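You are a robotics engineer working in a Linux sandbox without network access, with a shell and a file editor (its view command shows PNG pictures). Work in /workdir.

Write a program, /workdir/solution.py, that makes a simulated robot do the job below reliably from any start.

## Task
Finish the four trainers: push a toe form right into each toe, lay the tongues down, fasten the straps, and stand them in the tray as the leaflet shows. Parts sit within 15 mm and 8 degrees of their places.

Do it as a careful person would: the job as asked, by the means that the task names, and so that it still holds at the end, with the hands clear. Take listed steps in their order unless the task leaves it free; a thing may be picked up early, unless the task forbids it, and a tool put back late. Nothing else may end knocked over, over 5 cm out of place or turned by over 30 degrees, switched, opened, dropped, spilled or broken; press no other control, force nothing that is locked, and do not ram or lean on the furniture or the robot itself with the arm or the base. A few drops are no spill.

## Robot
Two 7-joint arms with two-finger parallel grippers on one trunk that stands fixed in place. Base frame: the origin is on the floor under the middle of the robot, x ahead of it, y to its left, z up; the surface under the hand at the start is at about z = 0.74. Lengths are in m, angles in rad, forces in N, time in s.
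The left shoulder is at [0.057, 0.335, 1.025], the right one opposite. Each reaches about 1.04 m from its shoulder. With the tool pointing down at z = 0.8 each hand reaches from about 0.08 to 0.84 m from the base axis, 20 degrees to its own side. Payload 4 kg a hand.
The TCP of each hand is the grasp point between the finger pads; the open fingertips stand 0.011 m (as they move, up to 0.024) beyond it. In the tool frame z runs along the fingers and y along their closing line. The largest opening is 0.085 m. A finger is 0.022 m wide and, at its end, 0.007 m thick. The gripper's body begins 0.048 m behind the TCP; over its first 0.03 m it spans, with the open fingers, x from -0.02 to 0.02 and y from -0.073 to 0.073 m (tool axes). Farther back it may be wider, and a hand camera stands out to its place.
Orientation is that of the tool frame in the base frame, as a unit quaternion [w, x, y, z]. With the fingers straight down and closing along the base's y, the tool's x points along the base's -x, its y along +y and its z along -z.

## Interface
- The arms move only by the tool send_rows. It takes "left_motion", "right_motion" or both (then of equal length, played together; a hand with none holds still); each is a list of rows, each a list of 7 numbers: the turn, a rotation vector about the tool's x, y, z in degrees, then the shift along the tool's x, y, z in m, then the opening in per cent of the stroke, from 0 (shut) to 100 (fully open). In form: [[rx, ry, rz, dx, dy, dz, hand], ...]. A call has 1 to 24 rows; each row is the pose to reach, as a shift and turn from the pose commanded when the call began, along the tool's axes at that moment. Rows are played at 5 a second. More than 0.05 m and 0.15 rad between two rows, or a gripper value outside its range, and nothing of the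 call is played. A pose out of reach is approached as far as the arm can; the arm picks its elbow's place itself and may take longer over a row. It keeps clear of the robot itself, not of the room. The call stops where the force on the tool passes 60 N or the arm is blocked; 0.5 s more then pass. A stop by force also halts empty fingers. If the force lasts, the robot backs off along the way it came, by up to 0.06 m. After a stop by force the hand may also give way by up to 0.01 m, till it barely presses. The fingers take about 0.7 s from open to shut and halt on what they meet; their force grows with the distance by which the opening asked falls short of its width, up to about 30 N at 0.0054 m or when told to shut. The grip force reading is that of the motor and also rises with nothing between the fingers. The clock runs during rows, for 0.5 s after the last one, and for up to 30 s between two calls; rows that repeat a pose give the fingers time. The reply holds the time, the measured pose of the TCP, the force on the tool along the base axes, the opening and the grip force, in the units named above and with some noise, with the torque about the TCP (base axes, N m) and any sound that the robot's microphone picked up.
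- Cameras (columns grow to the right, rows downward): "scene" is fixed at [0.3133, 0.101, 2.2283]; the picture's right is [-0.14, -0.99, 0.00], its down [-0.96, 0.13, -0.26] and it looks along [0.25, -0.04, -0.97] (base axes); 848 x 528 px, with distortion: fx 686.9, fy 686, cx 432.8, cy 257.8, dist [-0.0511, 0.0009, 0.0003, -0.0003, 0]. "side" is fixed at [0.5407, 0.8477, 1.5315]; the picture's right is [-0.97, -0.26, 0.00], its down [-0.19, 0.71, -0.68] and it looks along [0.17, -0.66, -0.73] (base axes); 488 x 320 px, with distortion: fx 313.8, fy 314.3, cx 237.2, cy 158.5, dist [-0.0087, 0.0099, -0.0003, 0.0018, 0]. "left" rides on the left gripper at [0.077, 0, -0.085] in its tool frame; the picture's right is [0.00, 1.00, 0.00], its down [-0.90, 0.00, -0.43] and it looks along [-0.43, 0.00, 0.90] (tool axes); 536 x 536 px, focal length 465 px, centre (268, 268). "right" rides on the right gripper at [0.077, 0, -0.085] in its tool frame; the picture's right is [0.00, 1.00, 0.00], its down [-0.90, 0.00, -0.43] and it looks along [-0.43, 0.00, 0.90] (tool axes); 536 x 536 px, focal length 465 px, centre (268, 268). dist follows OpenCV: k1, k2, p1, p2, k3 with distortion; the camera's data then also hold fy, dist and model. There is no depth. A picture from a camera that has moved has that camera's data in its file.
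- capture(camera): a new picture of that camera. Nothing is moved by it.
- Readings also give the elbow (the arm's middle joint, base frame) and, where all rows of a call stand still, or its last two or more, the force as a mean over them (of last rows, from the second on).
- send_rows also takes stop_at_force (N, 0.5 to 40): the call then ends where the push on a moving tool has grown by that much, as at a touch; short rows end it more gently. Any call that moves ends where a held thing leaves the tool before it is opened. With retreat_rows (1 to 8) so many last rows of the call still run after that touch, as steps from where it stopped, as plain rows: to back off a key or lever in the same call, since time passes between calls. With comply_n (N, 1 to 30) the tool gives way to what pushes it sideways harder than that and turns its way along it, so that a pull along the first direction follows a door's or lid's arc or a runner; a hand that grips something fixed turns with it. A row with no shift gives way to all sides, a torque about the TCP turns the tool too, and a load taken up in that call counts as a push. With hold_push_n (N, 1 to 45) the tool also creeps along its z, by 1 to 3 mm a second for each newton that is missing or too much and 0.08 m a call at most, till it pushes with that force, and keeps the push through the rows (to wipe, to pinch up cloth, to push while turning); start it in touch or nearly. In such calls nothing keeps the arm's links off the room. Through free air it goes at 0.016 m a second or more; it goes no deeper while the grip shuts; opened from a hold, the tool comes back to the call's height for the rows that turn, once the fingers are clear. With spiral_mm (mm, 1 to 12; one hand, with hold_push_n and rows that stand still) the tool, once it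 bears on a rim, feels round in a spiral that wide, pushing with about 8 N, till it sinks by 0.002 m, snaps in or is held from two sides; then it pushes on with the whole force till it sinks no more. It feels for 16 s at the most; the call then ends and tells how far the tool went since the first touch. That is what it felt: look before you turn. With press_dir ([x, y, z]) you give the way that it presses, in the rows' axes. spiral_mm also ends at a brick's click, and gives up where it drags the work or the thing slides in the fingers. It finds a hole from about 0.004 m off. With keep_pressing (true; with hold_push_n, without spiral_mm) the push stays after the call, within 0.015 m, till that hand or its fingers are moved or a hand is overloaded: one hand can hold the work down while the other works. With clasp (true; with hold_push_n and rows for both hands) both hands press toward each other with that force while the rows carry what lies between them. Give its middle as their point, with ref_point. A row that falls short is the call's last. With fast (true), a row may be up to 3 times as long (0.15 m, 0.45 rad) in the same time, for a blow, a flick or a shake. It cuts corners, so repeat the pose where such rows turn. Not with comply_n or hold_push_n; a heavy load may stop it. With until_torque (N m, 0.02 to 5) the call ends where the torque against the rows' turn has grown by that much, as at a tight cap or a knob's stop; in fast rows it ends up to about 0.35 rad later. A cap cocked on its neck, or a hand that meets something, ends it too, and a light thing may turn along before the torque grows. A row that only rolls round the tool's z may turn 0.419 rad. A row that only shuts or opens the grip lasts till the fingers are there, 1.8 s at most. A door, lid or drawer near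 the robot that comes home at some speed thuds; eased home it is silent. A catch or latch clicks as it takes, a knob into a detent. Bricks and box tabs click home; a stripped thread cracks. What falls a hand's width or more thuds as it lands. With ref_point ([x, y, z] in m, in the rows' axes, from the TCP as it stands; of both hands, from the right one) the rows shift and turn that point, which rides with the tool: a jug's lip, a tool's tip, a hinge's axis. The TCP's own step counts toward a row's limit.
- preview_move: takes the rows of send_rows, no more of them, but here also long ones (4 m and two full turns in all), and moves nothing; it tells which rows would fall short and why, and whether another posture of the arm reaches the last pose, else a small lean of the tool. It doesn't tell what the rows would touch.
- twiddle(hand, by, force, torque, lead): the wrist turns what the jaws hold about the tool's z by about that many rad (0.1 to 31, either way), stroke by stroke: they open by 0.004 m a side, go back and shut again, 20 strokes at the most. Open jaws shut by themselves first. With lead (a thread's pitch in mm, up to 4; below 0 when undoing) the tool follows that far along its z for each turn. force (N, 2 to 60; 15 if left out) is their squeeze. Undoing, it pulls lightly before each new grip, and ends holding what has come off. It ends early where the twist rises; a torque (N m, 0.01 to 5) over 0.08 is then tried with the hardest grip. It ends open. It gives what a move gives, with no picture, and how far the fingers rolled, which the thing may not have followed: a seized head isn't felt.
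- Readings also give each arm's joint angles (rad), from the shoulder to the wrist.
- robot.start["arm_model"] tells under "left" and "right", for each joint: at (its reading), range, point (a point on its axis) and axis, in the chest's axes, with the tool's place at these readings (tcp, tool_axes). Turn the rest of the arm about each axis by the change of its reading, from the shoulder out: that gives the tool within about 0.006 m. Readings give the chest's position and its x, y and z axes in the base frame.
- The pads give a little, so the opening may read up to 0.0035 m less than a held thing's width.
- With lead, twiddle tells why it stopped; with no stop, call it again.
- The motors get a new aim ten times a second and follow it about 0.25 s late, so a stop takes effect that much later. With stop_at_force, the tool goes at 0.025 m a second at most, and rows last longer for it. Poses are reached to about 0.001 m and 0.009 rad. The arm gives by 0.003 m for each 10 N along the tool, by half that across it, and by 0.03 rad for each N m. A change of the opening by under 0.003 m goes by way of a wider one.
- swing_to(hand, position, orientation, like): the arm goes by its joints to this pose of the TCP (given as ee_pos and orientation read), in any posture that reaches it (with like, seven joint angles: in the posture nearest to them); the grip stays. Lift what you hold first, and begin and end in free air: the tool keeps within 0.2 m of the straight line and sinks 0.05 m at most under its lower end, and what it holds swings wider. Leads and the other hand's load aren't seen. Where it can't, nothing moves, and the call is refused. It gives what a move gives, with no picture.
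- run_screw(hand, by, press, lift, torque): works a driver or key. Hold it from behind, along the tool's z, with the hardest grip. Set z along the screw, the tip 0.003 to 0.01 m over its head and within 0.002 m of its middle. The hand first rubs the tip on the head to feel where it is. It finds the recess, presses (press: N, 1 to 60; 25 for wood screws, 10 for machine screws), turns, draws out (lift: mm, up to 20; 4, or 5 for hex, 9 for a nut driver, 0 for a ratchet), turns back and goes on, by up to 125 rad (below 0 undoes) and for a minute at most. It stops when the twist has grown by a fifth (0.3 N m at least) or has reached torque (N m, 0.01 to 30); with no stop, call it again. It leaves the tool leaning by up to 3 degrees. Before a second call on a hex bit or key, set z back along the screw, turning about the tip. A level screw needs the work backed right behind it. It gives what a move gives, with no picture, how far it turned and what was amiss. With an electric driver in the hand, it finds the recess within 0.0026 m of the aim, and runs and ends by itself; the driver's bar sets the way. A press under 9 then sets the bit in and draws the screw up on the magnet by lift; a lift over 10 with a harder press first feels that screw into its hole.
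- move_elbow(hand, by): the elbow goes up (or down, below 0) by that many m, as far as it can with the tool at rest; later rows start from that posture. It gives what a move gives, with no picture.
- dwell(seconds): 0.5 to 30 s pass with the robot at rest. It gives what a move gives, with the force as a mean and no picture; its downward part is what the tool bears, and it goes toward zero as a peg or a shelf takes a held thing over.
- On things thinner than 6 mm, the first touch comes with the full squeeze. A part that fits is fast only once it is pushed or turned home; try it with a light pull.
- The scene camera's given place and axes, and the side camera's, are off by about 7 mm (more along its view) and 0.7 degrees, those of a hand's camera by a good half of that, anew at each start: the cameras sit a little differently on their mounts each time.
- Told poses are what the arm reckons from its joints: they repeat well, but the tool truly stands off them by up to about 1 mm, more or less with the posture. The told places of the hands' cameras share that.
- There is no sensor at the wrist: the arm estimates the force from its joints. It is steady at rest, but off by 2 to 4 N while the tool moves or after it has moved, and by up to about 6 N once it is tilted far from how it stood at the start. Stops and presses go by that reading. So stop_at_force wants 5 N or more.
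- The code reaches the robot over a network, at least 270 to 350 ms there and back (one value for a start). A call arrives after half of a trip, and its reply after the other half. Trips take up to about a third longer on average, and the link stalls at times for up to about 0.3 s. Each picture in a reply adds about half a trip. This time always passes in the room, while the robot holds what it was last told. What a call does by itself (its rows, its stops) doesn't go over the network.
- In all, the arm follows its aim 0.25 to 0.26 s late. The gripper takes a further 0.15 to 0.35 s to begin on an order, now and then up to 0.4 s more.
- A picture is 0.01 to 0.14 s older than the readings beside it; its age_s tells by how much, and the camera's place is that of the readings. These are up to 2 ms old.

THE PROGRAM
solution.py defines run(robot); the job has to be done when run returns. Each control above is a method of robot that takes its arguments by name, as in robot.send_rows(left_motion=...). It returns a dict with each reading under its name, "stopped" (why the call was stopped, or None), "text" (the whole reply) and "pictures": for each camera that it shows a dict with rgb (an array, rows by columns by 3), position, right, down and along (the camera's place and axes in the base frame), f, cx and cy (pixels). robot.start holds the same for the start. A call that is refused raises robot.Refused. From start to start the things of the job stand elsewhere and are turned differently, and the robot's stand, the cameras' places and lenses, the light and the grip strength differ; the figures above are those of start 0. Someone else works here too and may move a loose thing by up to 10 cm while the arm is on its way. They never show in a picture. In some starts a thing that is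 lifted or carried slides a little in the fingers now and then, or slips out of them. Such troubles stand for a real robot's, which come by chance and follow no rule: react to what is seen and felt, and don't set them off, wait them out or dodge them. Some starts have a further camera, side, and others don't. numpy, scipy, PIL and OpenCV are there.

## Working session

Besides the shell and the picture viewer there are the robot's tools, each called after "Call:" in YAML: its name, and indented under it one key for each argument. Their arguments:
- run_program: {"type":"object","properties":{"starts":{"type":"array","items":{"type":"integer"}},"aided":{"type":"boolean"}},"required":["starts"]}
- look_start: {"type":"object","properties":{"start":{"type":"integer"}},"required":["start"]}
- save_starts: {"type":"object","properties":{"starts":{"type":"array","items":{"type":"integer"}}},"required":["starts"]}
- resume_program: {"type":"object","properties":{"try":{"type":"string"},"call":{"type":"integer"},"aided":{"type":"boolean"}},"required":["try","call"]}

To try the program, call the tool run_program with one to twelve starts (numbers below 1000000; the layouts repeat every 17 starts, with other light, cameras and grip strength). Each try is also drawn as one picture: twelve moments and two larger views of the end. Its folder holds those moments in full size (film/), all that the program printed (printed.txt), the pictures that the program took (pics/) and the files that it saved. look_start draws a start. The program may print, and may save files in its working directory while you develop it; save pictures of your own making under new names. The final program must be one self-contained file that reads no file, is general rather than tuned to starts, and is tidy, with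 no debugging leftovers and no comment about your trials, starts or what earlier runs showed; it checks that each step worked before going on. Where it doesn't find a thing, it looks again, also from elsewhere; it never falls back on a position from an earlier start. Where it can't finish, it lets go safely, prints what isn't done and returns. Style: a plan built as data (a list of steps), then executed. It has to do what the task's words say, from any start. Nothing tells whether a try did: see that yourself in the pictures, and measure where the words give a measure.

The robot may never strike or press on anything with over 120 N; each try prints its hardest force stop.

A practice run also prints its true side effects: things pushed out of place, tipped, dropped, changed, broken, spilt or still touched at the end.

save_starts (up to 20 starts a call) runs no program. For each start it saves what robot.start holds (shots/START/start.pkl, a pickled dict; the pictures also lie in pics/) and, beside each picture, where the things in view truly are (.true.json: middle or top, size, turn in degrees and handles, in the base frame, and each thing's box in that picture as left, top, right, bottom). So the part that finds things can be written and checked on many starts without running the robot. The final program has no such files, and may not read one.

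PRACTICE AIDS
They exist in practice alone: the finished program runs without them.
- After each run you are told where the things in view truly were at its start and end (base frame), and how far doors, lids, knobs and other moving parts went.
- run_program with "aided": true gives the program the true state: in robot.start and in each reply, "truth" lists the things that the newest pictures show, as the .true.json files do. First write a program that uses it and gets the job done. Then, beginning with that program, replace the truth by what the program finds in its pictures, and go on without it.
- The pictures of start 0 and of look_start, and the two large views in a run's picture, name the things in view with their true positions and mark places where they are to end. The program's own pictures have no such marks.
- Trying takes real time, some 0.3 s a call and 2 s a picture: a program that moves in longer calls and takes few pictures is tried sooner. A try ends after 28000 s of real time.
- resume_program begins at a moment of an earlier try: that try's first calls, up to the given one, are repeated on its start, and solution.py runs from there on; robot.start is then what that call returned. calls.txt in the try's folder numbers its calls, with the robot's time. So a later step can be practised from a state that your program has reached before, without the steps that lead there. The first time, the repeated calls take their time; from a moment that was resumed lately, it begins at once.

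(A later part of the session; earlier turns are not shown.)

Call:
run_program:
  starts: [169,170,171,172,173,174,175,176,177,178]

```text
start 169: the program ran to its end; ended at 1651 s after 681 calls; force stops 0; side effects: none; picture: runs/046_start169/film.png
truly, at the start (base frame, m): pair tray middle [0.693, 0.068, 0.752], turned -91.0 degrees; blue left trainer middle [0.684, 0.372, 0.793], turned -87.0 degrees; toe form middle [0.951, 0.55, 0.76], turned -120.0 degrees; blue right trainer middle [0.681, 0.554, 0.793], turned -56.0 degrees; toe form middle [0.883, 0.306, 0.76], turned 171.0 degrees; green left trainer middle [0.686, -0.38, 0.793], turned -78.0 degrees; toe form middle [0.939, -0.192, 0.76], turned -19.0 degrees; green right trainer middle [0.712, -0.242, 0.793], turned -88.0 degrees; toe form middle [0.979, -0.389, 0.76], turned 134.0 degrees; green right strap end middle [0.713, -0.165, 0.88], turned to 68.8 degrees (shut 0.0, open 70.0); blue left strap end middle [0.691, 0.295, 0.88], turned to 68.8 degrees (shut 0.0, open 70.0); green right inner collar middle [0.676, -0.216, 0.812], turned to -0.0 degrees (shut 0.0, open 28.0); green right strap middle [0.713, -0.183, 0.824], turned to 86.0 degrees (shut 0.0, open 88.0); green right outer collar middle [0.679, -0.273, 0.812], turned to -0.0 degrees (shut 0.0, open 28.0); blue left inner collar middle [0.651, 0.342, 0.812], turned to -0.0 degrees (shut 0.0, open 28.0); blue left strap middle [0.69, 0.313, 0.824], turned to 86.0 degrees (shut 0.0, open 88.0)
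truly, at the end (base frame, m): pair tray middle [0.693, 0.068, 0.752], turned -91.0 degrees; blue left trainer middle [0.684, 0.372, 0.793], turned -87.0 degrees; toe form middle [0.734, 0.115, 0.788], turned -91.0 degrees; blue right trainer middle [0.694, 0.12, 0.798], turned -91.0 degrees; toe form middle [0.741, -0.085, 0.788], turned -91.0 degrees; green left trainer middle [0.691, 0.017, 0.798], turned -91.0 degrees; toe form middle [0.742, 0.016, 0.788], turned -91.0 degrees; green right trainer middle [0.69, -0.086, 0.798], turned -90.0 degrees; toe form middle [1.079, -0.363, 0.76], turned 143.0 degrees; blue left strap end middle [0.691, 0.295, 0.88], turned to 68.8 degrees (shut 0.0, open 70.0); blue left inner collar middle [0.651, 0.342, 0.812], turned to -0.0 degrees (shut 0.0, open 28.0); blue left outer collar middle [0.647, 0.399, 0.812], turned to -0.0 degrees (shut 0.0, open 28.0); blue left strap middle [0.69, 0.313, 0.824], turned to 86.0 degrees (shut 0.0, open 88.0); blue left tongue middle [0.707, 0.374, 0.845], turned to 60.0 degrees (shut 0.0, open 75.0); blue right inner collar middle [0.659, 0.149, 0.817], turned to -0.0 degrees (shut 0.0, open 28.0); green right outer collar middle [0.655, -0.115, 0.817], turned to -0.0 degrees (shut 0.0, open 28.0)
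truly, parts that move: green right strap end turns from 0 (shut) to 70 (open) degrees: 68.8 at the start, -0 to 69.7 on the way, -0 at the end; blue left strap end turns from 0 (shut) to 70 (open) degrees: 68.8 at the start, 68.8 to 68.8 on the way, 68.8 at the end; green right inner collar turns from 0 (shut) to 28 (open) degrees: -0 at the start, -0 to 11.5 on the way, -0 at the end; green right strap turns from 0 (shut) to 88 (open) degrees: 86 at the start, -0 to 87.1 on the way, -0 at the end; green right outer collar turns from 0 (shut) to 28 (open) degrees: -0 at the start, -0 to 10.3 on the way, -0 at the end; blue left inner collar turns from 0 (shut) to 28 (open) degrees: -0 at the start, -0 to -0 on the way, -0 at the end; blue left strap turns from 0 (shut) to 88 (open) degrees: 86 at the start, 86 to 86 on the way, 86 at the end; green left outer collar turns from 0 (shut) to 28 (open) degrees: -0 at the start, -0 to 10 on the way, -0 at the end
ner: found no way to get at a toe form
toe form in the green right trainer: found no way to get at a toe form
toe form in the green right trainer: found no way to get at a toe form
toe form in the green right trainer: found no way to get at a toe form
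toe form in the green right trainer: found no way to get at a toe form
toe form in the green right trainer: found no way to get at a toe form
toe form in the green right trainer: found no way to get at a toe form
toe form in the green right trainer: found no way to get at a toe form
toe form in the green right trainer: found no way to get at a toe form
toe form in the green right trainer: found no way to get at a toe form
toe form in the green right trainer: found no way to get at a toe form
toe form in the green right trainer: found no way to get at a toe form
toe form in the green right trainer: found no way to get at a toe form
toe form in the green right trainer: the right hand was stopped on its way
toe form in the blue left trainer: found no way to get at a toe form
toe form in the blue left trainer: found no way to get at a toe form
toe form in the blue left trainer: found no way to get at a toe form
toe form in the blue left trainer: found no way to get at a toe form
toe form in the blue left trainer: found no way to get at a toe form
toe form in the blue left trainer: found no way to get at a toe form
toe form in the blue left trainer: found no way to get at a toe form
toe form in the blue left trainer: found no way to get at a toe form
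toe form in the blue left trainer: found no way to get at a toe form
toe form in the blue left trainer: found no way to get at a toe form
toe form in the blue left trainer: found no way to get at a toe form
toe form in the blue left trainer: found no way to get at a toe form
toe form in the blue left trainer: found no way to get at a toe form
toe form in the blue left trainer: found no way to get at a toe form
toe form in the blue left trainer: found no way to get at a toe form
toe form in the blue left trainer: found no way to get at a toe form
toe form in the blue left trainer: found no way to get at a toe form
toe form in the blue left trainer: found no way to get at a toe form
toe form in the blue left trainer: found no way to get at a toe form
toe form in the blue left trainer: found no way to get at a toe form
not done: toe form in the blue left trainer, and what comes after it for that trainer
blue right trainer in its bay: the left hand was stopped on its way

start 170: the program ran to its end; ended at 1375 s after 572 calls; force stops 0; side effects: none; picture: runs/046_start170/film.png
truly, at the start (base frame, m): pair tray middle [0.652, 0.069, 0.752], turned -90.0 degrees; blue left trainer middle [0.635, 0.392, 0.793], turned -86.0 degrees; toe form middle [0.886, 0.482, 0.76], turned -112.0 degrees; blue right trainer middle [0.674, 0.538, 0.793], turned -93.0 degrees; toe form middle [0.879, 0.346, 0.76], turned 72.0 degrees; green left trainer middle [0.643, -0.373, 0.793], turned -89.0 degrees; toe form middle [0.835, -0.153, 0.76], turned -2.0 degrees; green right trainer middle [0.665, -0.233, 0.793], turned -90.0 degrees; toe form middle [0.904, -0.32, 0.76], turned 4.0 degrees; green right strap end middle [0.668, -0.156, 0.88],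 turned to 68.8 degrees (shut 0.0, open 70.0); green right inner collar middle [0.63, -0.205, 0.812], turned to -0.0 degrees (shut 0.0, open 28.0); green right strap middle [0.668, -0.174, 0.824], turned to 86.0 degrees (shut 0.0, open 88.0); green right outer collar middle [0.63, -0.262, 0.812], turned to -0.0 degrees (shut 0.0, open 28.0); green right tongue middle [0.689, -0.234, 0.845], turned to 60.0 degrees (shut 0.0, open 75.0); blue left strap end middle [0.643, 0.315, 0.88], turned to 68.8 degrees (shut 0.0, open 70.0); green left outer collar middle [0.608, -0.344, 0.812], turned to -0.0 degrees (shut 0.0, open 28.0)
truly, at the end (base frame, m): pair tray middle [0.652, 0.069, 0.752], turned -90.0 degrees; blue left trainer middle [0.653, 0.225, 0.798], turned -90.0 degrees; toe form middle [0.704, 0.224, 0.788], turned -90.0 degrees; blue right trainer middle [0.652, 0.121, 0.798], turned -90.0 degrees; toe form middle [0.704, 0.123, 0.788], turned -91.0 degrees; green left trainer middle [0.651, 0.018, 0.798], turned -90.0 degrees; toe form middle [0.702, 0.016, 0.788], turned -89.0 degrees; green right trainer middle [0.652, -0.085, 0.798], turned -90.0 degrees; toe form middle [0.702, -0.085, 0.788], turned -91.0 degrees; blue left outer collar middle [0.619, 0.255, 0.817], turned to -0.0 degrees (shut 0.0, open 28.0); blue left inner collar middle [0.618, 0.198, 0.817], turned to -0.0 degrees (shut 0.0, open 28.0); blue left tongue middle [0.649, 0.226, 0.825], turned to -0.0 degrees (shut 0.0, open 75.0); blue left strap end middle [0.657, 0.258, 0.816], turned to -0.0 degrees (shut 0.0, open 70.0); blue left strap middle [0.656, 0.208, 0.83], turned to -0.0 degrees (shut 0.0, open 88.0); blue right inner collar middle [0.617, 0.149, 0.817], turned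 to -0.0 degrees (shut 0.0, open 28.0); blue right strap middle [0.655, 0.138, 0.83], turned to -0.0 degrees (shut 0.0, open 88.0)
truly, parts that move: green right strap end turns from 0 (shut) to 70 (open) degrees: 68.8 at the start, -0 to 69.2 on the way, -0 at the end; green right inner collar turns from 0 (shut) to 28 (open) degrees: -0 at the start, -0 to 11.3 on the way, -0 at the end; green right strap turns from 0 (shut) to 88 (open) degrees: 86 at the start, -0 to 86.5 on the way, -0 at the end; green right outer collar turns from 0 (shut) to 28 (open) degrees: -0 at the start, -0 to 10.5 on the way, -0 at the end; green right tongue turns from 0 (shut) to 75 (open) degrees: 60 at the start, -0 to 62.6 on the way, -0 at the end; blue left strap end turns from 0 (shut) to 70 (open) degrees: 68.8 at the start, -0 to 69.3 on the way, -0 at the end; green left outer collar turns from 0 (shut) to 28 (open) degrees: -0 at the start, -0 to 10.6 on the way, -0 at the end; blue left strap turns from 0 (shut) to 88 (open) degrees: 86 at the start, -0 to 86.6 on the way, -0 at the end

start 171: the program ran to its end; ended at 1472 s after 620 calls; force stops 0; side effects: none; picture: runs/046_start171/film.png
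truly, at the start (base frame, m): pair tray middle [0.701, 0.094, 0.752], turned -90.0 degrees; blue left trainer middle [0.72, 0.372, 0.793], turned -90.0 degrees; toe form middle [0.903, 0.506, 0.76], turned -29.0 degrees; blue right trainer middle [0.707, 0.561, 0.793], turned -49.0 degrees; toe form middle [0.909, 0.248, 0.76], turned -178.0 degrees; green left trainer middle [0.682, -0.364, 0.793], turned -78.0 degrees; toe form middle [0.887, -0.142, 0.76], turned 0.0 degrees; green right trainer middle [0.693, -0.191, 0.793], turned -86.0 degrees; toe form middle [1.007, -0.32, 0.76], turned -75.0 degrees; green right strap end middle [0.69, -0.114, 0.88], turned to 68.8 degrees (shut 0.0, open 70.0); green right inner collar middle [0.656, -0.166, 0.812], turned to -0.0 degrees (shut 0.0, open 28.0); green right outer collar middle [0.661, -0.223, 0.812], turned to -0.0 degrees (shut 0.0, open 28.0); green right tongue middle [0.717, -0.19, 0.845], turned to 60.0 degrees (shut 0.0, open 75.0); green right strap middle [0.691, -0.132, 0.824], turned to 86.0 degrees (shut 0.0, open 88.0); green left outer collar middle [0.642, -0.343, 0.812], turned to -0.0 degrees (shut 0.0, open 28.0); green left tongue middle [0.706, -0.359, 0.845], turned to 60.0 degrees (shut 0.0, open 75.0)
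truly, at the end (base frame, m): pair tray middle [0.701, 0.094, 0.752], turned -90.0 degrees; blue left trainer middle [0.701, 0.25, 0.798], turned -90.0 degrees; toe form middle [0.751, 0.149, 0.788], turned -93.0 degrees; blue right trainer middle [0.701, 0.147, 0.798], turned -90.0 degrees; toe form middle [0.752, 0.249, 0.788], turned -89.0 degrees; green left trainer middle [0.702, 0.042, 0.798], turned -90.0 degrees; toe form middle [0.753, 0.041, 0.788], turned -89.0 degrees; green right trainer middle [0.701, -0.06, 0.798], turned -89.0 degrees; toe form middle [0.753, -0.057, 0.788], turned -89.0 degrees; blue left outer collar middle [0.666, 0.28, 0.817], turned to -0.0 degrees (shut 0.0, open 28.0); blue left inner collar middle [0.666, 0.223, 0.817], turned to -0.0 degrees (shut 0.0, open 28.0); blue left tongue middle [0.696, 0.251, 0.825], turned to -0.0 degrees (shut 0.0, open 75.0); blue left strap middle [0.703, 0.233, 0.83], turned to -0.0 degrees (shut 0.0, open 88.0); blue left strap end middle [0.703, 0.283, 0.816], turned to -0.0 degrees (shut 0.0, open 70.0); blue right inner collar middle [0.665, 0.175, 0.817], turned to -0.0 degrees (shut 0.0, open 28.0); blue right strap middle [0.703, 0.164, 0.83], turned to -0.0 degrees (shut 0.0, open 88.0)
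truly, parts that move: green right strap end turns from 0 (shut) to 70 (open) degrees: 68.8 at the start, -0 to 69.1 on the way, -0 at the end; green right inner collar turns from 0 (shut) to 28 (open) degrees: -0 at the start, -0 to 11.9 on the way, -0 at the end; green right outer collar turns from 0 (shut) to 28 (open) degrees: -0 at the start, -0 to 10.6 on the way, -0 at the end; green right tongue turns from 0 (shut) to 75 (open) degrees: 60 at the start, -0 to 61.4 on the way, -0 at the end; green right strap turns from 0 (shut) to 88 (open) degrees: 86 at the start, -0 to 86.4 on the way, -0 at the end; green left outer collar turns from 0 (shut) to 28 (open) degrees: -0 at the start, -0 to 10.1 on the way, -0 at the end; green left tongue turns from 0 (shut) to 75 (open) degrees: 60 at the start, -0 to 64.8 on the way, -0 at the end; blue left strap end turns from 0 (shut) to 70 (open) degrees: 68.8 at the start, -0 to 69.3 on the way, -0 at the end
toe form in the green left trainer: the left hand was stopped on its way

start 172: the program ran to its end; ended at 1372 s after 587 calls; force stops 0; side effects: none; picture: runs/046_start172/film.png
truly, at the start (base frame, m): pair tray middle [0.651, 0.089, 0.752], turned -91.0 degrees; blue left trainer middle [0.661, 0.386, 0.793], turned -87.0 degrees; toe form middle [0.848, 0.585, 0.76], turned -87.0 degrees; blue right trainer middle [0.646, 0.547, 0.793], turned -110.0 degrees; toe form middle [0.845, 0.326, 0.76], turned 178.0 degrees; green left trainer middle [0.655, -0.377, 0.793], turned -68.0 degrees; toe form middle [0.85, -0.162, 0.76], turned -3.0 degrees; green right trainer middle [0.637, -0.209, 0.793], turned -97.0 degrees; toe form middle [0.969, -0.263, 0.76], turned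 -88.0 degrees; blue left strap end middle [0.667, 0.309, 0.88], turned to 68.8 degrees (shut 0.0, open 70.0); blue left inner collar middle [0.627, 0.357, 0.812], turned to -0.0 degrees (shut 0.0, open 28.0); blue left strap middle [0.666, 0.327, 0.824], turned to 86.0 degrees (shut 0.0, open 88.0); blue left outer collar middle [0.624, 0.414, 0.812], turned to -0.0 degrees (shut 0.0, open 28.0); green right strap end middle [0.65, -0.133, 0.88], turned to 68.8 degrees (shut 0.0, open 70.0); blue left tongue middle [0.684, 0.388, 0.845], turned to 60.0 degrees (shut 0.0, open 75.0); green right inner collar middle [0.606, -0.177, 0.812], turned to -0.0 degrees (shut 0.0, open 28.0)
truly, at the end (base frame, m): pair tray middle [0.651, 0.09, 0.752], turned -91.0 degrees; blue left trainer middle [0.648, 0.252, 0.798], turned -91.0 degrees; toe form middle [0.701, 0.141, 0.788], turned -91.0 degrees; blue right trainer middle [0.65, 0.142, 0.798], turned -91.0 degrees; toe form middle [0.697, 0.247, 0.788], turned -91.0 degrees; green left trainer middle [0.65, 0.038, 0.798], turned -90.0 degrees; toe form middle [0.698, -0.067, 0.788], turned -93.0 degrees; green right trainer middle [0.648, -0.066, 0.798], turned -91.0 degrees; toe form middle [0.702, 0.035, 0.788], turned -89.0 degrees; blue left outer collar middle [0.614, 0.282, 0.817], turned to -0.0 degrees (shut 0.0, open 28.0); blue left inner collar middle [0.613, 0.225, 0.817], turned to -0.0 degrees (shut 0.0, open 28.0); blue left tongue middle [0.644, 0.253, 0.825], turned to -0.0 degrees (shut 0.0, open 75.0); blue left strap middle [0.651, 0.235, 0.83], turned to -0.0 degrees (shut 0.0, open 88.0); blue left strap end middle [0.652, 0.285, 0.816], turned to -0.0 degrees (shut 0.0, open 70.0); blue right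 inner collar middle [0.616, 0.17, 0.817], turned to -0.0 degrees (shut 0.0, open 28.0); blue right strap middle [0.653, 0.159, 0.83], turned to -0.0 degrees (shut 0.0, open 88.0)
truly, parts that move: blue left strap end turns from 0 (shut) to 70 (open) degrees: 68.8 at the start, -0 to 69.2 on the way, -0 at the end; blue left inner collar turns from 0 (shut) to 28 (open) degrees: -0 at the start, -0 to 12.4 on the way, -0 at the end; blue left strap turns from 0 (shut) to 88 (open) degrees: 86 at the start, -0 to 86.5 on the way, -0 at the end; blue left outer collar turns from 0 (shut) to 28 (open) degrees: -0 at the start, -0 to 10.2 on the way, -0 at the end; green right strap end turns from 0 (shut) to 70 (open) degrees: 68.8 at the start, -0 to 70.4 on the way, -0 at the end; blue left tongue turns from 0 (shut) to 75 (open) degrees: 60 at the start, -0 to 62.1 on the way, -0 at the end; green right inner collar turns from 0 (shut) to 28 (open) degrees: -0 at the start, -0 to 12.6 on the way, -0 at the end; green left outer collar turns from 0 (shut) to 28 (open) degrees: -0 at the start, -0 to 10.8 on the way, -0 at the end
blue left trainer in its bay: the left hand has no proper hold
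blue left trainer in its bay: the left hand has no proper hold

start 173: the program ran to its end; ended at 1539 s after 622 calls; force stops 0; side effects: none; picture: runs/046_start173/film.png
truly, at the start (base frame, m): pair tray middle [0.661, 0.083, 0.752], turned -90.0 degrees; blue left trainer middle [0.648, 0.397, 0.793], turned -86.0 degrees; toe form middle [0.966, 0.453, 0.76], turned 133.0 degrees; blue right trainer middle [0.628, 0.585, 0.793], turned -73.0 degrees; toe form middle [0.891, 0.305, 0.76], turned -169.0 degrees; green left trainer middle [0.642, -0.363, 0.793], turned -97.0 degrees; toe form middle [0.851, -0.193, 0.76], turned -1.0 degrees; green right trainer middle [0.643, -0.199, 0.793], turned -94.0 degrees; toe form middle [0.886, -0.339, 0.76], turned 127.0 degrees; green right strap end middle [0.651, -0.122, 0.88], turned to 68.8 degrees (shut 0.0, open 70.0); green right outer collar middle [0.607, -0.226, 0.812], turned to -0.0 degrees (shut 0.0, open 28.0); green right inner collar middle [0.61, -0.169, 0.812], turned to -0.0 degrees (shut 0.0, open 28.0); green right tongue middle [0.667, -0.201, 0.845], turned to 60.0 degrees (shut 0.0, open 75.0); blue left strap end middle [0.657, 0.32, 0.88], turned to 68.8 degrees (shut 0.0, open 70.0); green right strap middle [0.649, -0.14, 0.824], turned to 86.0 degrees (shut 0.0, open 88.0); green left outer collar middle [0.611, -0.33, 0.812], turned to -0.0 degrees (shut 0.0, open 28.0)
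truly, at the end (base frame, m): pair tray middle [0.661, 0.083, 0.752], turned -90.0 degrees; blue left trainer middle [0.658, 0.238, 0.798], turned -89.0 degrees; toe form middle [0.711, 0.137, 0.788], turned -91.0 degrees; blue right trainer middle [0.66, 0.135, 0.798], turned -90.0 degrees; toe form middle [0.709, 0.237, 0.788], turned -88.0 degrees; green left trainer middle [0.661, 0.031, 0.798], turned -89.0 degrees; toe form middle [0.712, -0.07, 0.788], turned -91.0 degrees; green right trainer middle [0.661, -0.072, 0.798], turned -90.0 degrees; toe form middle [0.712, 0.03, 0.788], turned -88.0 degrees; blue left outer collar middle [0.623, 0.267, 0.817], turned to -0.0 degrees (shut 0.0, open 28.0); blue left inner collar middle [0.624, 0.21, 0.817], turned to -0.0 degrees (shut 0.0, open 28.0); blue left tongue middle [0.653, 0.239, 0.825], turned to -0.0 degrees (shut 0.0, open 75.0); blue left strap end middle [0.661, 0.271, 0.816], turned to -0.0 degrees (shut 0.0, open 70.0); blue left strap middle [0.661, 0.221, 0.83], turned to -0.0 degrees (shut 0.0, open 88.0); blue right inner collar middle [0.625, 0.162, 0.817], turned to -0.0 degrees (shut 0.0, open 28.0); blue right strap middle [0.663, 0.152, 0.83], turned to -0.0 degrees (shut 0.0, open 88.0)
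truly, parts that move: green right strap end turns from 0 (shut) to 70 (open) degrees: 68.8 at the start, -0 to 69.9 on the way, -0 at the end; green right outer collar turns from 0 (shut) to 28 (open) degrees: -0 at the start, -0 to 10.4 on the way, -0 at the end; green right inner collar turns from 0 (shut) to 28 (open) degrees: -0 at the start, -0 to 12 on the way, -0 at the end; green right tongue turns from 0 (shut) to 75 (open) degrees: 60 at the start, -0 to 62.2 on the way, -0 at the end; blue left strap end turns from 0 (shut) to 70 (open) degrees: 68.8 at the start, -0 to 69.4 on the way, -0 at the end; green right strap turns from 0 (shut) to 88 (open) degrees: 86 at the start, -0 to 87.3 on the way, -0 at the end; green left outer collar turns from 0 (shut) to 28 (open) degrees: -0 at the start, -0 to 10.1 on the way, -0 at the end; blue left inner collar turns from 0 (shut) to 28 (open) degrees: -0 at the start, -0 to 12.2 on the way, -0 at the end
toe form in the green left trainer: the form is not where it was
toe form in the blue left trainer: the left hand was stopped on its way
toe form in the green right trainer: the right hand was stopped on its way
toe form in the green right trainer: the right hand was stopped on its way

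start 174: the program ran to its end; ended at 1504 s after 618 calls; force stops 0; side effects: none; picture: runs/046_start174/film.png
truly, at the start (base frame, m): pair tray middle [0.692, 0.079, 0.752], turned -89.0 degrees; blue left trainer middle [0.701, 0.37, 0.793], turned -88.0 degrees; toe form middle [0.997, 0.506, 0.76], turned -60.0 degrees; blue right trainer middle [0.686, 0.579, 0.793], turned -35.0 degrees; toe form middle [0.877, 0.318, 0.76], turned 177.0 degrees; green left trainer middle [0.719, -0.329, 0.793], turned -88.0 degrees; toe form middle [0.889, -0.221, 0.76], turned -4.0 degrees; green right trainer middle [0.692, -0.217, 0.793], turned -88.0 degrees; toe form middle [0.937, -0.387, 0.76], turned 119.0 degrees; blue left strap end middle [0.707, 0.293, 0.88], turned to 68.8 degrees (shut 0.0, open 70.0); blue left inner collar middle [0.668, 0.341, 0.812], turned to -0.0 degrees (shut 0.0, open 28.0); blue left strap middle [0.706, 0.31, 0.824], turned to 86.0 degrees (shut 0.0, open 88.0); blue left outer collar middle [0.665, 0.398, 0.812], turned to -0.0 degrees (shut 0.0, open 28.0); blue left tongue middle [0.725, 0.371, 0.845], turned to 60.0 degrees (shut 0.0, open 75.0); green right strap end middle [0.693, -0.14, 0.88], turned to 68.8 degrees (shut 0.0, open 70.0); green right inner collar middle [0.657, -0.19, 0.812], turned to -0.0 degrees (shut 0.0, open 28.0)
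truly, at the end (base frame, m): pair tray middle [0.692, 0.079, 0.752], turned -89.0 degrees; blue left trainer middle [0.688, 0.234, 0.798], turned -89.0 degrees; toe form middle [0.744, 0.133, 0.788], turned -89.0 degrees; blue right trainer middle [0.693, 0.132, 0.798], turned -89.0 degrees; toe form middle [0.739, 0.234, 0.788], turned -88.0 degrees; green left trainer middle [0.689, 0.025, 0.798], turned -89.0 degrees; toe form middle [0.744, -0.073, 0.788], turned -88.0 degrees; green right trainer middle [0.691, -0.077, 0.798], turned -89.0 degrees; toe form middle [0.739, 0.025, 0.788], turned -88.0 degrees; blue left outer collar middle [0.653, 0.263, 0.817], turned to -0.0 degrees (shut 0.0, open 28.0); blue left inner collar middle [0.654, 0.206, 0.817], turned to -0.0 degrees (shut 0.0, open 28.0); blue left tongue middle [0.683, 0.235, 0.825], turned to -0.0 degrees (shut 0.0, open 75.0); blue left strap end middle [0.69, 0.267, 0.816], turned to -0.0 degrees (shut 0.0, open 70.0); blue left strap middle [0.691, 0.217, 0.83], turned to -0.0 degrees (shut 0.0, open 88.0); blue right inner collar middle [0.657, 0.158, 0.817], turned to -0.0 degrees (shut 0.0, open 28.0); blue right strap middle [0.695, 0.149, 0.83], turned to -0.0 degrees (shut 0.0, open 88.0)
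truly, parts that move: blue left strap end turns from 0 (shut) to 70 (open) degrees: 68.8 at the start, -0 to 69.3 on the way, -0 at the end; blue left inner collar turns from 0 (shut) to 28 (open) degrees: -0 at the start, -0 to 12.4 on the way, -0 at the end; blue left strap turns from 0 (shut) to 88 (open) degrees: 86 at the start, -0 to 86.6 on the way, -0 at the end; blue left outer collar turns from 0 (shut) to 28 (open) degrees: -0 at the start, -0 to 10.4 on the way, -0 at the end; blue left tongue turns from 0 (shut) to 75 (open) degrees: 60 at the start, -0 to 60.2 on the way, -0 at the end; green right strap end turns from 0 (shut) to 70 (open) degrees: 68.8 at the start, -0 to 69.5 on the way, -0 at the end; green right inner collar turns from 0 (shut) to 28 (open) degrees: -0 at the start, -0 to 11.2 on the way, -0 at the end; green left strap end turns from 0 (shut) to 70 (open) degrees: 68.8 at the start, -0 to 69.5 on the way, -0 at the end

start 175: the program ran to its end; ended at 1493 s after 636 calls; force stops 0; side effects: none; picture: runs/046_start175/film.png
truly, at the start (base frame, m): pair tray middle [0.714, 0.081, 0.752], turned -89.0 degrees; blue left trainer middle [0.696, 0.362, 0.793], turned -86.0 degrees; toe form middle [0.977, 0.515, 0.76], turned -78.0 degrees; blue right trainer middle [0.679, 0.487, 0.793], turned -91.0 degrees; toe form middle [0.892, 0.302, 0.76], turned -179.0 degrees; green left trainer middle [0.697, -0.377, 0.793], turned -111.0 degrees; toe form middle [0.879, -0.202, 0.76], turned -4.0 degrees; green right trainer middle [0.688, -0.221, 0.793], turned -96.0 degrees; toe form middle [0.914, -0.356, 0.76], turned 147.0 degrees; blue left strap end middle [0.704, 0.286, 0.88], turned to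 68.8 degrees (shut 0.0, open 70.0); blue left inner collar middle [0.663, 0.332, 0.812], turned to -0.0 degrees (shut 0.0, open 28.0); blue left strap middle [0.703, 0.303, 0.824], turned to 86.0 degrees (shut 0.0, open 88.0); blue left outer collar middle [0.659, 0.389, 0.812], turned to -0.0 degrees (shut 0.0, open 28.0); blue left tongue middle [0.719, 0.365, 0.845], turned to 60.0 degrees (shut 0.0, open 75.0); green right strap end middle [0.7, -0.144, 0.88], turned to 68.8 degrees (shut 0.0, open 70.0); blue right outer collar middle [0.644, 0.459, 0.812], turned to -0.0 degrees (shut 0.0, open 28.0)
truly, at the end (base frame, m): pair tray middle [0.714, 0.081, 0.752], turned -89.0 degrees; blue left trainer middle [0.712, 0.236, 0.798], turned -89.0 degrees; toe form middle [0.765, 0.136, 0.788], turned -90.0 degrees; blue right trainer middle [0.714, 0.133, 0.798], turned -89.0 degrees; toe form middle [0.763, 0.235, 0.788], turned -88.0 degrees; green left trainer middle [0.713, 0.027, 0.798], turned -90.0 degrees; toe form middle [0.751, 0.024, 0.788], turned -89.0 degrees; green right trainer middle [0.714, -0.075, 0.798], turned -89.0 degrees; toe form middle [0.765, -0.074, 0.788], turned -89.0 degrees; blue left outer collar middle [0.677, 0.264, 0.817], turned to -0.0 degrees (shut 0.0, open 28.0); blue left inner collar middle [0.678, 0.207, 0.817], turned to -0.0 degrees (shut 0.0, open 28.0); blue left tongue middle [0.708, 0.236, 0.825], turned to -0.0 degrees (shut 0.0, open 75.0); blue left strap end middle [0.715, 0.268, 0.816], turned to -0.0 degrees (shut 0.0, open 70.0); blue left strap middle [0.715, 0.218, 0.83], turned to -0.0 degrees (shut 0.0, open 88.0); blue right inner collar middle [0.678, 0.16, 0.817], turned to -0.0 degrees (shut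 0.0, open 28.0); blue right strap middle [0.716, 0.15, 0.83], turned to -0.0 degrees (shut 0.0, open 88.0)
truly, parts that move: blue left strap end turns from 0 (shut) to 70 (open) degrees: 68.8 at the start, -0 to 69.3 on the way, -0 at the end; blue left inner collar turns from 0 (shut) to 28 (open) degrees: -0 at the start, -0 to 11 on the way, -0 at the end; blue left strap turns from 0 (shut) to 88 (open) degrees: 86 at the start, -0 to 86.6 on the way, -0 at the end; blue left outer collar turns from 0 (shut) to 28 (open) degrees: -0 at the start, -0 to 10 on the way, -0 at the end; blue left tongue turns from 0 (shut) to 75 (open) degrees: 60 at the start, -0 to 61.6 on the way, -0 at the end; green right strap end turns from 0 (shut) to 70 (open) degrees: 68.8 at the start, -0 to 69.3 on the way, -0 at the end; blue right outer collar turns from 0 (shut) to 28 (open) degrees: -0 at the start, -0 to 10.5 on the way, -0 at the end; green left strap end turns from 0 (shut) to 70 (open) degrees: 68.8 at the start, -0 to 69.4 on the way, -0 at the end
toe form in the green right trainer: the right hand was stopped on its way
green left trainer in its bay: the right hand has no proper hold

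start 176: the program ran to its end; ended at 1505 s after 657 calls; force stops 0; side effects: none; picture: runs/046_start176/film.png
truly, at the start (base frame, m): pair tray middle [0.711, 0.089, 0.752], turned -91.0 degrees; blue left trainer middle [0.698, 0.365, 0.793], turned -90.0 degrees; toe form middle [0.905, 0.494, 0.76], turned 179.0 degrees; blue right trainer middle [0.71, 0.528, 0.793], turned -77.0 degrees; toe form middle [0.893, 0.297, 0.76], turned 179.0 degrees; green left trainer middle [0.685, -0.331, 0.793], turned -94.0 degrees; toe form middle [0.902, -0.191, 0.76], turned -101.0 degrees; green right trainer middle [0.679, -0.201, 0.793], turned -95.0 degrees; toe form middle [0.969, -0.318, 0.76], turned -8.0 degrees; blue left strap end middle [0.702, 0.288, 0.88], turned to 68.8 degrees (shut 0.0, open 70.0); blue left inner collar middle [0.664, 0.337, 0.812], turned to -0.0 degrees (shut 0.0, open 28.0); blue left outer collar middle [0.663, 0.394, 0.812], turned to -0.0 degrees (shut 0.0, open 28.0); blue left strap middle [0.701, 0.306, 0.824], turned to 86.0 degrees (shut 0.0, open 88.0); green right strap end middle [0.689, -0.124, 0.88], turned to 68.8 degrees (shut 0.0, open 70.0); blue left tongue middle [0.722, 0.366, 0.845], turned to 60.0 degrees (shut 0.0, open 75.0); green right inner collar middle [0.646, -0.17, 0.812], turned to -0.0 degrees (shut 0.0, open 28.0)
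truly, at the end (base frame, m): pair tray middle [0.711, 0.089, 0.752], turned -91.0 degrees; blue left trainer middle [0.712, 0.246, 0.798], turned -91.0 degrees; toe form middle [0.762, 0.143, 0.788], turned -93.0 degrees; blue right trainer middle [0.711, 0.141, 0.798], turned -91.0 degrees; toe form middle [0.762, 0.244, 0.788], turned -88.0 degrees; green left trainer middle [0.71, 0.038, 0.798], turned -91.0 degrees; toe form middle [0.76, 0.038, 0.788], turned -91.0 degrees; green right trainer middle [0.707, -0.064, 0.798], turned -90.0 degrees; toe form middle [0.758, -0.063, 0.788], turned -92.0 degrees; blue left outer collar middle [0.677, 0.275, 0.817], turned to -0.0 degrees (shut 0.0, open 28.0); blue left inner collar middle [0.677, 0.219, 0.817], turned to -0.0 degrees (shut 0.0, open 28.0); blue left tongue middle [0.707, 0.247, 0.825], turned to -0.0 degrees (shut 0.0, open 75.0); blue left strap middle [0.714, 0.229, 0.83], turned to -0.0 degrees (shut 0.0, open 88.0); blue left strap end middle [0.715, 0.278, 0.816], turned to -0.0 degrees (shut 0.0, open 70.0); blue right inner collar middle [0.676, 0.169, 0.817], turned to -0.0 degrees (shut 0.0, open 28.0); blue right strap middle [0.713, 0.159, 0.83], turned to -0.0 degrees (shut 0.0, open 88.0)
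truly, parts that move: blue left strap end turns from 0 (shut) to 70 (open) degrees: 68.8 at the start, -0 to 69.1 on the way, -0 at the end; blue left inner collar turns from 0 (shut) to 28 (open) degrees: -0 at the start, -0 to 11.2 on the way, -0 at the end; blue left outer collar turns from 0 (shut) to 28 (open) degrees: -0 at the start, -0 to 9.9 on the way, -0 at the end; blue left strap turns from 0 (shut) to 88 (open) degrees: 86 at the start, -0 to 86.4 on the way, -0 at the end; green right strap end turns from 0 (shut) to 70 (open) degrees: 68.8 at the start, -0 to 69.1 on the way, -0 at the end; blue left tongue turns from 0 (shut) to 75 (open) degrees: 60 at the start, -0 to 62.1 on the way, -0 at the end; green right inner collar turns from 0 (shut) to 28 (open) degrees: -0 at the start, -0 to 11.4 on the way, -0 at the end; green left strap end turns from 0 (shut) to 70 (open) degrees: 68.8 at the start, -0 to 69.2 on the way, -0 at the end
toe form in the blue right trainer: the form is not where it was
toe form in the blue right trainer: the left hand was stopped on its way

start 177: the program ran to its end; ended at 1589 s after 640 calls; force stops 0; side effects: none; picture: runs/046_start177/film.png
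truly, at the start (base frame, m): pair tray middle [0.702, 0.077, 0.752], turned 92.0 degrees; blue left trainer middle [0.713, 0.369, 0.793], turned -86.0 degrees; toe form middle [1.005, 0.399, 0.76], turned -76.0 degrees; blue right trainer middle [0.698, 0.489, 0.793], turned -90.0 degrees; toe form middle [0.883, 0.368, 0.76], turned -179.0 degrees; green left trainer middle [0.673, -0.352, 0.793], turned -89.0 degrees; toe form middle [0.957, -0.19, 0.76], turned -85.0 degrees; green right trainer middle [0.706, -0.227, 0.793], turned -89.0 degrees; toe form middle [0.894, -0.353, 0.76], turned 23.0 degrees; blue left strap end middle [0.722, 0.292, 0.88], turned to 68.8 degrees (shut 0.0, open 70.0); blue left inner collar middle [0.681, 0.338, 0.812], turned to -0.0 degrees (shut 0.0, open 28.0); green right strap end middle [0.708, -0.15, 0.88], turned to 68.8 degrees (shut 0.0, open 70.0); blue left strap middle [0.721, 0.31, 0.824], turned to 86.0 degrees (shut 0.0, open 88.0); blue left outer collar middle [0.677, 0.395, 0.812], turned to -0.0 degrees (shut 0.0, open 28.0); green right inner collar middle [0.67, -0.2, 0.812], turned to -0.0 degrees (shut 0.0, open 28.0); blue left tongue middle [0.737, 0.371, 0.845], turned to 60.0 degrees (shut 0.0, open 75.0)
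truly, at the end (base frame, m): pair tray middle [0.702, 0.077, 0.752], turned 92.0 degrees; blue left trainer middle [0.704, -0.079, 0.798], turned 92.0 degrees; toe form middle [0.655, 0.024, 0.788], turned 91.0 degrees; blue right trainer middle [0.706, 0.027, 0.798], turned 92.0 degrees; toe form middle [0.654, -0.08, 0.788], turned 93.0 degrees; green left trainer middle [0.701, 0.132, 0.798], turned 92.0 degrees; toe form middle [0.65, 0.132, 0.788], turned 93.0 degrees; green right trainer middle [0.7, 0.235, 0.798], turned 91.0 degrees; toe form middle [0.65, 0.231, 0.788], turned 90.0 degrees; green right strap end middle [0.696, 0.267, 0.816], turned to -0.0 degrees (shut 0.0, open 70.0); green right strap middle [0.698, 0.217, 0.83], turned to -0.0 degrees (shut 0.0, open 88.0); green right tongue middle [0.705, 0.235, 0.825], turned to -0.0 degrees (shut 0.0, open 75.0); green right outer collar middle [0.734, 0.265, 0.817], turned to -0.0 degrees (shut 0.0, open 28.0); green left strap middle [0.698, 0.149, 0.83], turned to -0.0 degrees (shut 0.0, open 88.0); green right inner collar middle [0.736, 0.208, 0.817], turned to -0.0 degrees (shut 0.0, open 28.0); green left tongue middle [0.705, 0.132, 0.825], turned to -0.0 degrees (shut 0.0, open 75.0)
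truly, parts that move: blue left strap end turns from 0 (shut) to 70 (open) degrees: 68.8 at the start, -0 to 69.3 on the way, -0 at the end; blue left inner collar turns from 0 (shut) to 28 (open) degrees: -0 at the start, -0 to 11.5 on the way, -0 at the end; green right strap end turns from 0 (shut) to 70 (open) degrees: 68.8 at the start, -0 to 69.3 on the way, -0 at the end; blue left strap turns from 0 (shut) to 88 (open) degrees: 86 at the start, -0 to 86.6 on the way, -0 at the end; blue left outer collar turns from 0 (shut) to 28 (open) degrees: -0 at the start, -0 to 9.8 on the way, -0 at the end; green right inner collar turns from 0 (shut) to 28 (open) degrees: -0 at the start, -0 to 11.2 on the way, -0 at the end; blue left tongue turns from 0 (shut) to 75 (open) degrees: 60 at the start, -0 to 61.5 on the way, -0 at the end; green left strap end turns from 0 (shut) to 70 (open) degrees: 68.8 at the start, -0 to 69.3 on the way, -0 at the end

start 178: the program ran to its end; ended at 1536 s after 660 calls; force stops 0; side effects: none; picture: runs/046_start178/film.png
truly, at the start (base frame, m): pair tray middle [0.717, 0.08, 0.752], turned -92.0 degrees; blue left trainer middle [0.679, 0.372, 0.793], turned -91.0 degrees; toe form middle [0.894, 0.493, 0.76], turned 103.0 degrees; blue right trainer middle [0.672, 0.544, 0.793], turned -49.0 degrees; toe form middle [0.949, 0.351, 0.76], turned 174.0 degrees; green left trainer middle [0.7, -0.359, 0.793], turned -67.0 degrees; toe form middle [0.9, -0.123, 0.76], turned -2.0 degrees; green right trainer middle [0.676, -0.2, 0.793], turned -92.0 degrees; toe form middle [0.965, -0.365, 0.76], turned -101.0 degrees; blue left strap end middle [0.68, 0.295, 0.88], turned to 68.8 degrees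 (shut 0.0, open 70.0); blue left inner collar middle [0.644, 0.345, 0.812], turned to -0.0 degrees (shut 0.0, open 28.0); blue left strap middle [0.68, 0.312, 0.824], turned to 86.0 degrees (shut 0.0, open 88.0); blue left tongue middle [0.702, 0.372, 0.845], turned to 60.0 degrees (shut 0.0, open 75.0); blue left outer collar middle [0.644, 0.402, 0.812], turned to -0.0 degrees (shut 0.0, open 28.0); green right strap end middle [0.681, -0.123, 0.88], turned to 68.8 degrees (shut 0.0, open 70.0); blue right outer collar middle [0.665, 0.499, 0.812], turned to -0.0 degrees (shut 0.0, open 28.0)
truly, at the end (base frame, m): pair tray middle [0.717, 0.08, 0.752], turned -92.0 degrees; blue left trainer middle [0.72, 0.235, 0.798], turned -92.0 degrees; toe form middle [0.766, 0.134, 0.788], turned -95.0 degrees; blue right trainer middle [0.716, 0.134, 0.798], turned -91.0 degrees; toe form middle [0.771, 0.231, 0.788], turned -90.0 degrees; green left trainer middle [0.717, 0.027, 0.798], turned -92.0 degrees; toe form middle [0.765, -0.074, 0.788], turned -92.0 degrees; green right trainer middle [0.713, -0.075, 0.798], turned -92.0 degrees; toe form middle [0.767, 0.025, 0.788], turned -92.0 degrees; blue left outer collar middle [0.686, 0.265, 0.817], turned to -0.0 degrees (shut 0.0, open 28.0); blue left inner collar middle [0.685, 0.208, 0.817], turned to -0.0 degrees (shut 0.0, open 28.0); blue left tongue middle [0.715, 0.235, 0.825], turned to -0.0 degrees (shut 0.0, open 75.0); blue left strap end middle [0.724, 0.267, 0.816], turned to -0.0 degrees (shut 0.0, open 70.0); blue left strap middle [0.722, 0.217, 0.83], turned to -0.0 degrees (shut 0.0, open 88.0); blue right inner collar middle [0.681, 0.162, 0.817], turned to -0.0 degrees (shut 0.0, open 28.0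); blue right strap middle [0.719, 0.151, 0.83], turned to -0.0 degrees (shut 0.0, open 88.0)
truly, parts that move: blue left strap end turns from 0 (shut) to 70 (open) degrees: 68.8 at the start, -0 to 69.6 on the way, -0 at the end; blue left inner collar turns from 0 (shut) to 28 (open) degrees: -0 at the start, -0 to 12.3 on the way, -0 at the end; blue left strap turns from 0 (shut) to 88 (open) degrees: 86 at the start, -0 to 87 on the way, -0 at the end; blue left tongue turns from 0 (shut) to 75 (open) degrees: 60 at the start, -0 to 62.7 on the way, -0 at the end; blue left outer collar turns from 0 (shut) to 28 (open) degrees: -0 at the start, -0 to 9.7 on the way, -0 at the end; green right strap end turns from 0 (shut) to 70 (open) degrees: 68.8 at the start, -0 to 69.5 on the way, -0 at the end; blue right outer collar turns from 0 (shut) to 28 (open) degrees: -0 at the start, -0 to 11.2 on the way, -0 at the end; blue right inner collar turns from 0 (shut) to 28 (open) degrees: -0 at the start, -0 to 11.6 on the way, -0 at the end
toe form in the blue right trainer: the left hand was stopped on its way
toe form in the green left trainer: the right hand was stopped on its way
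```

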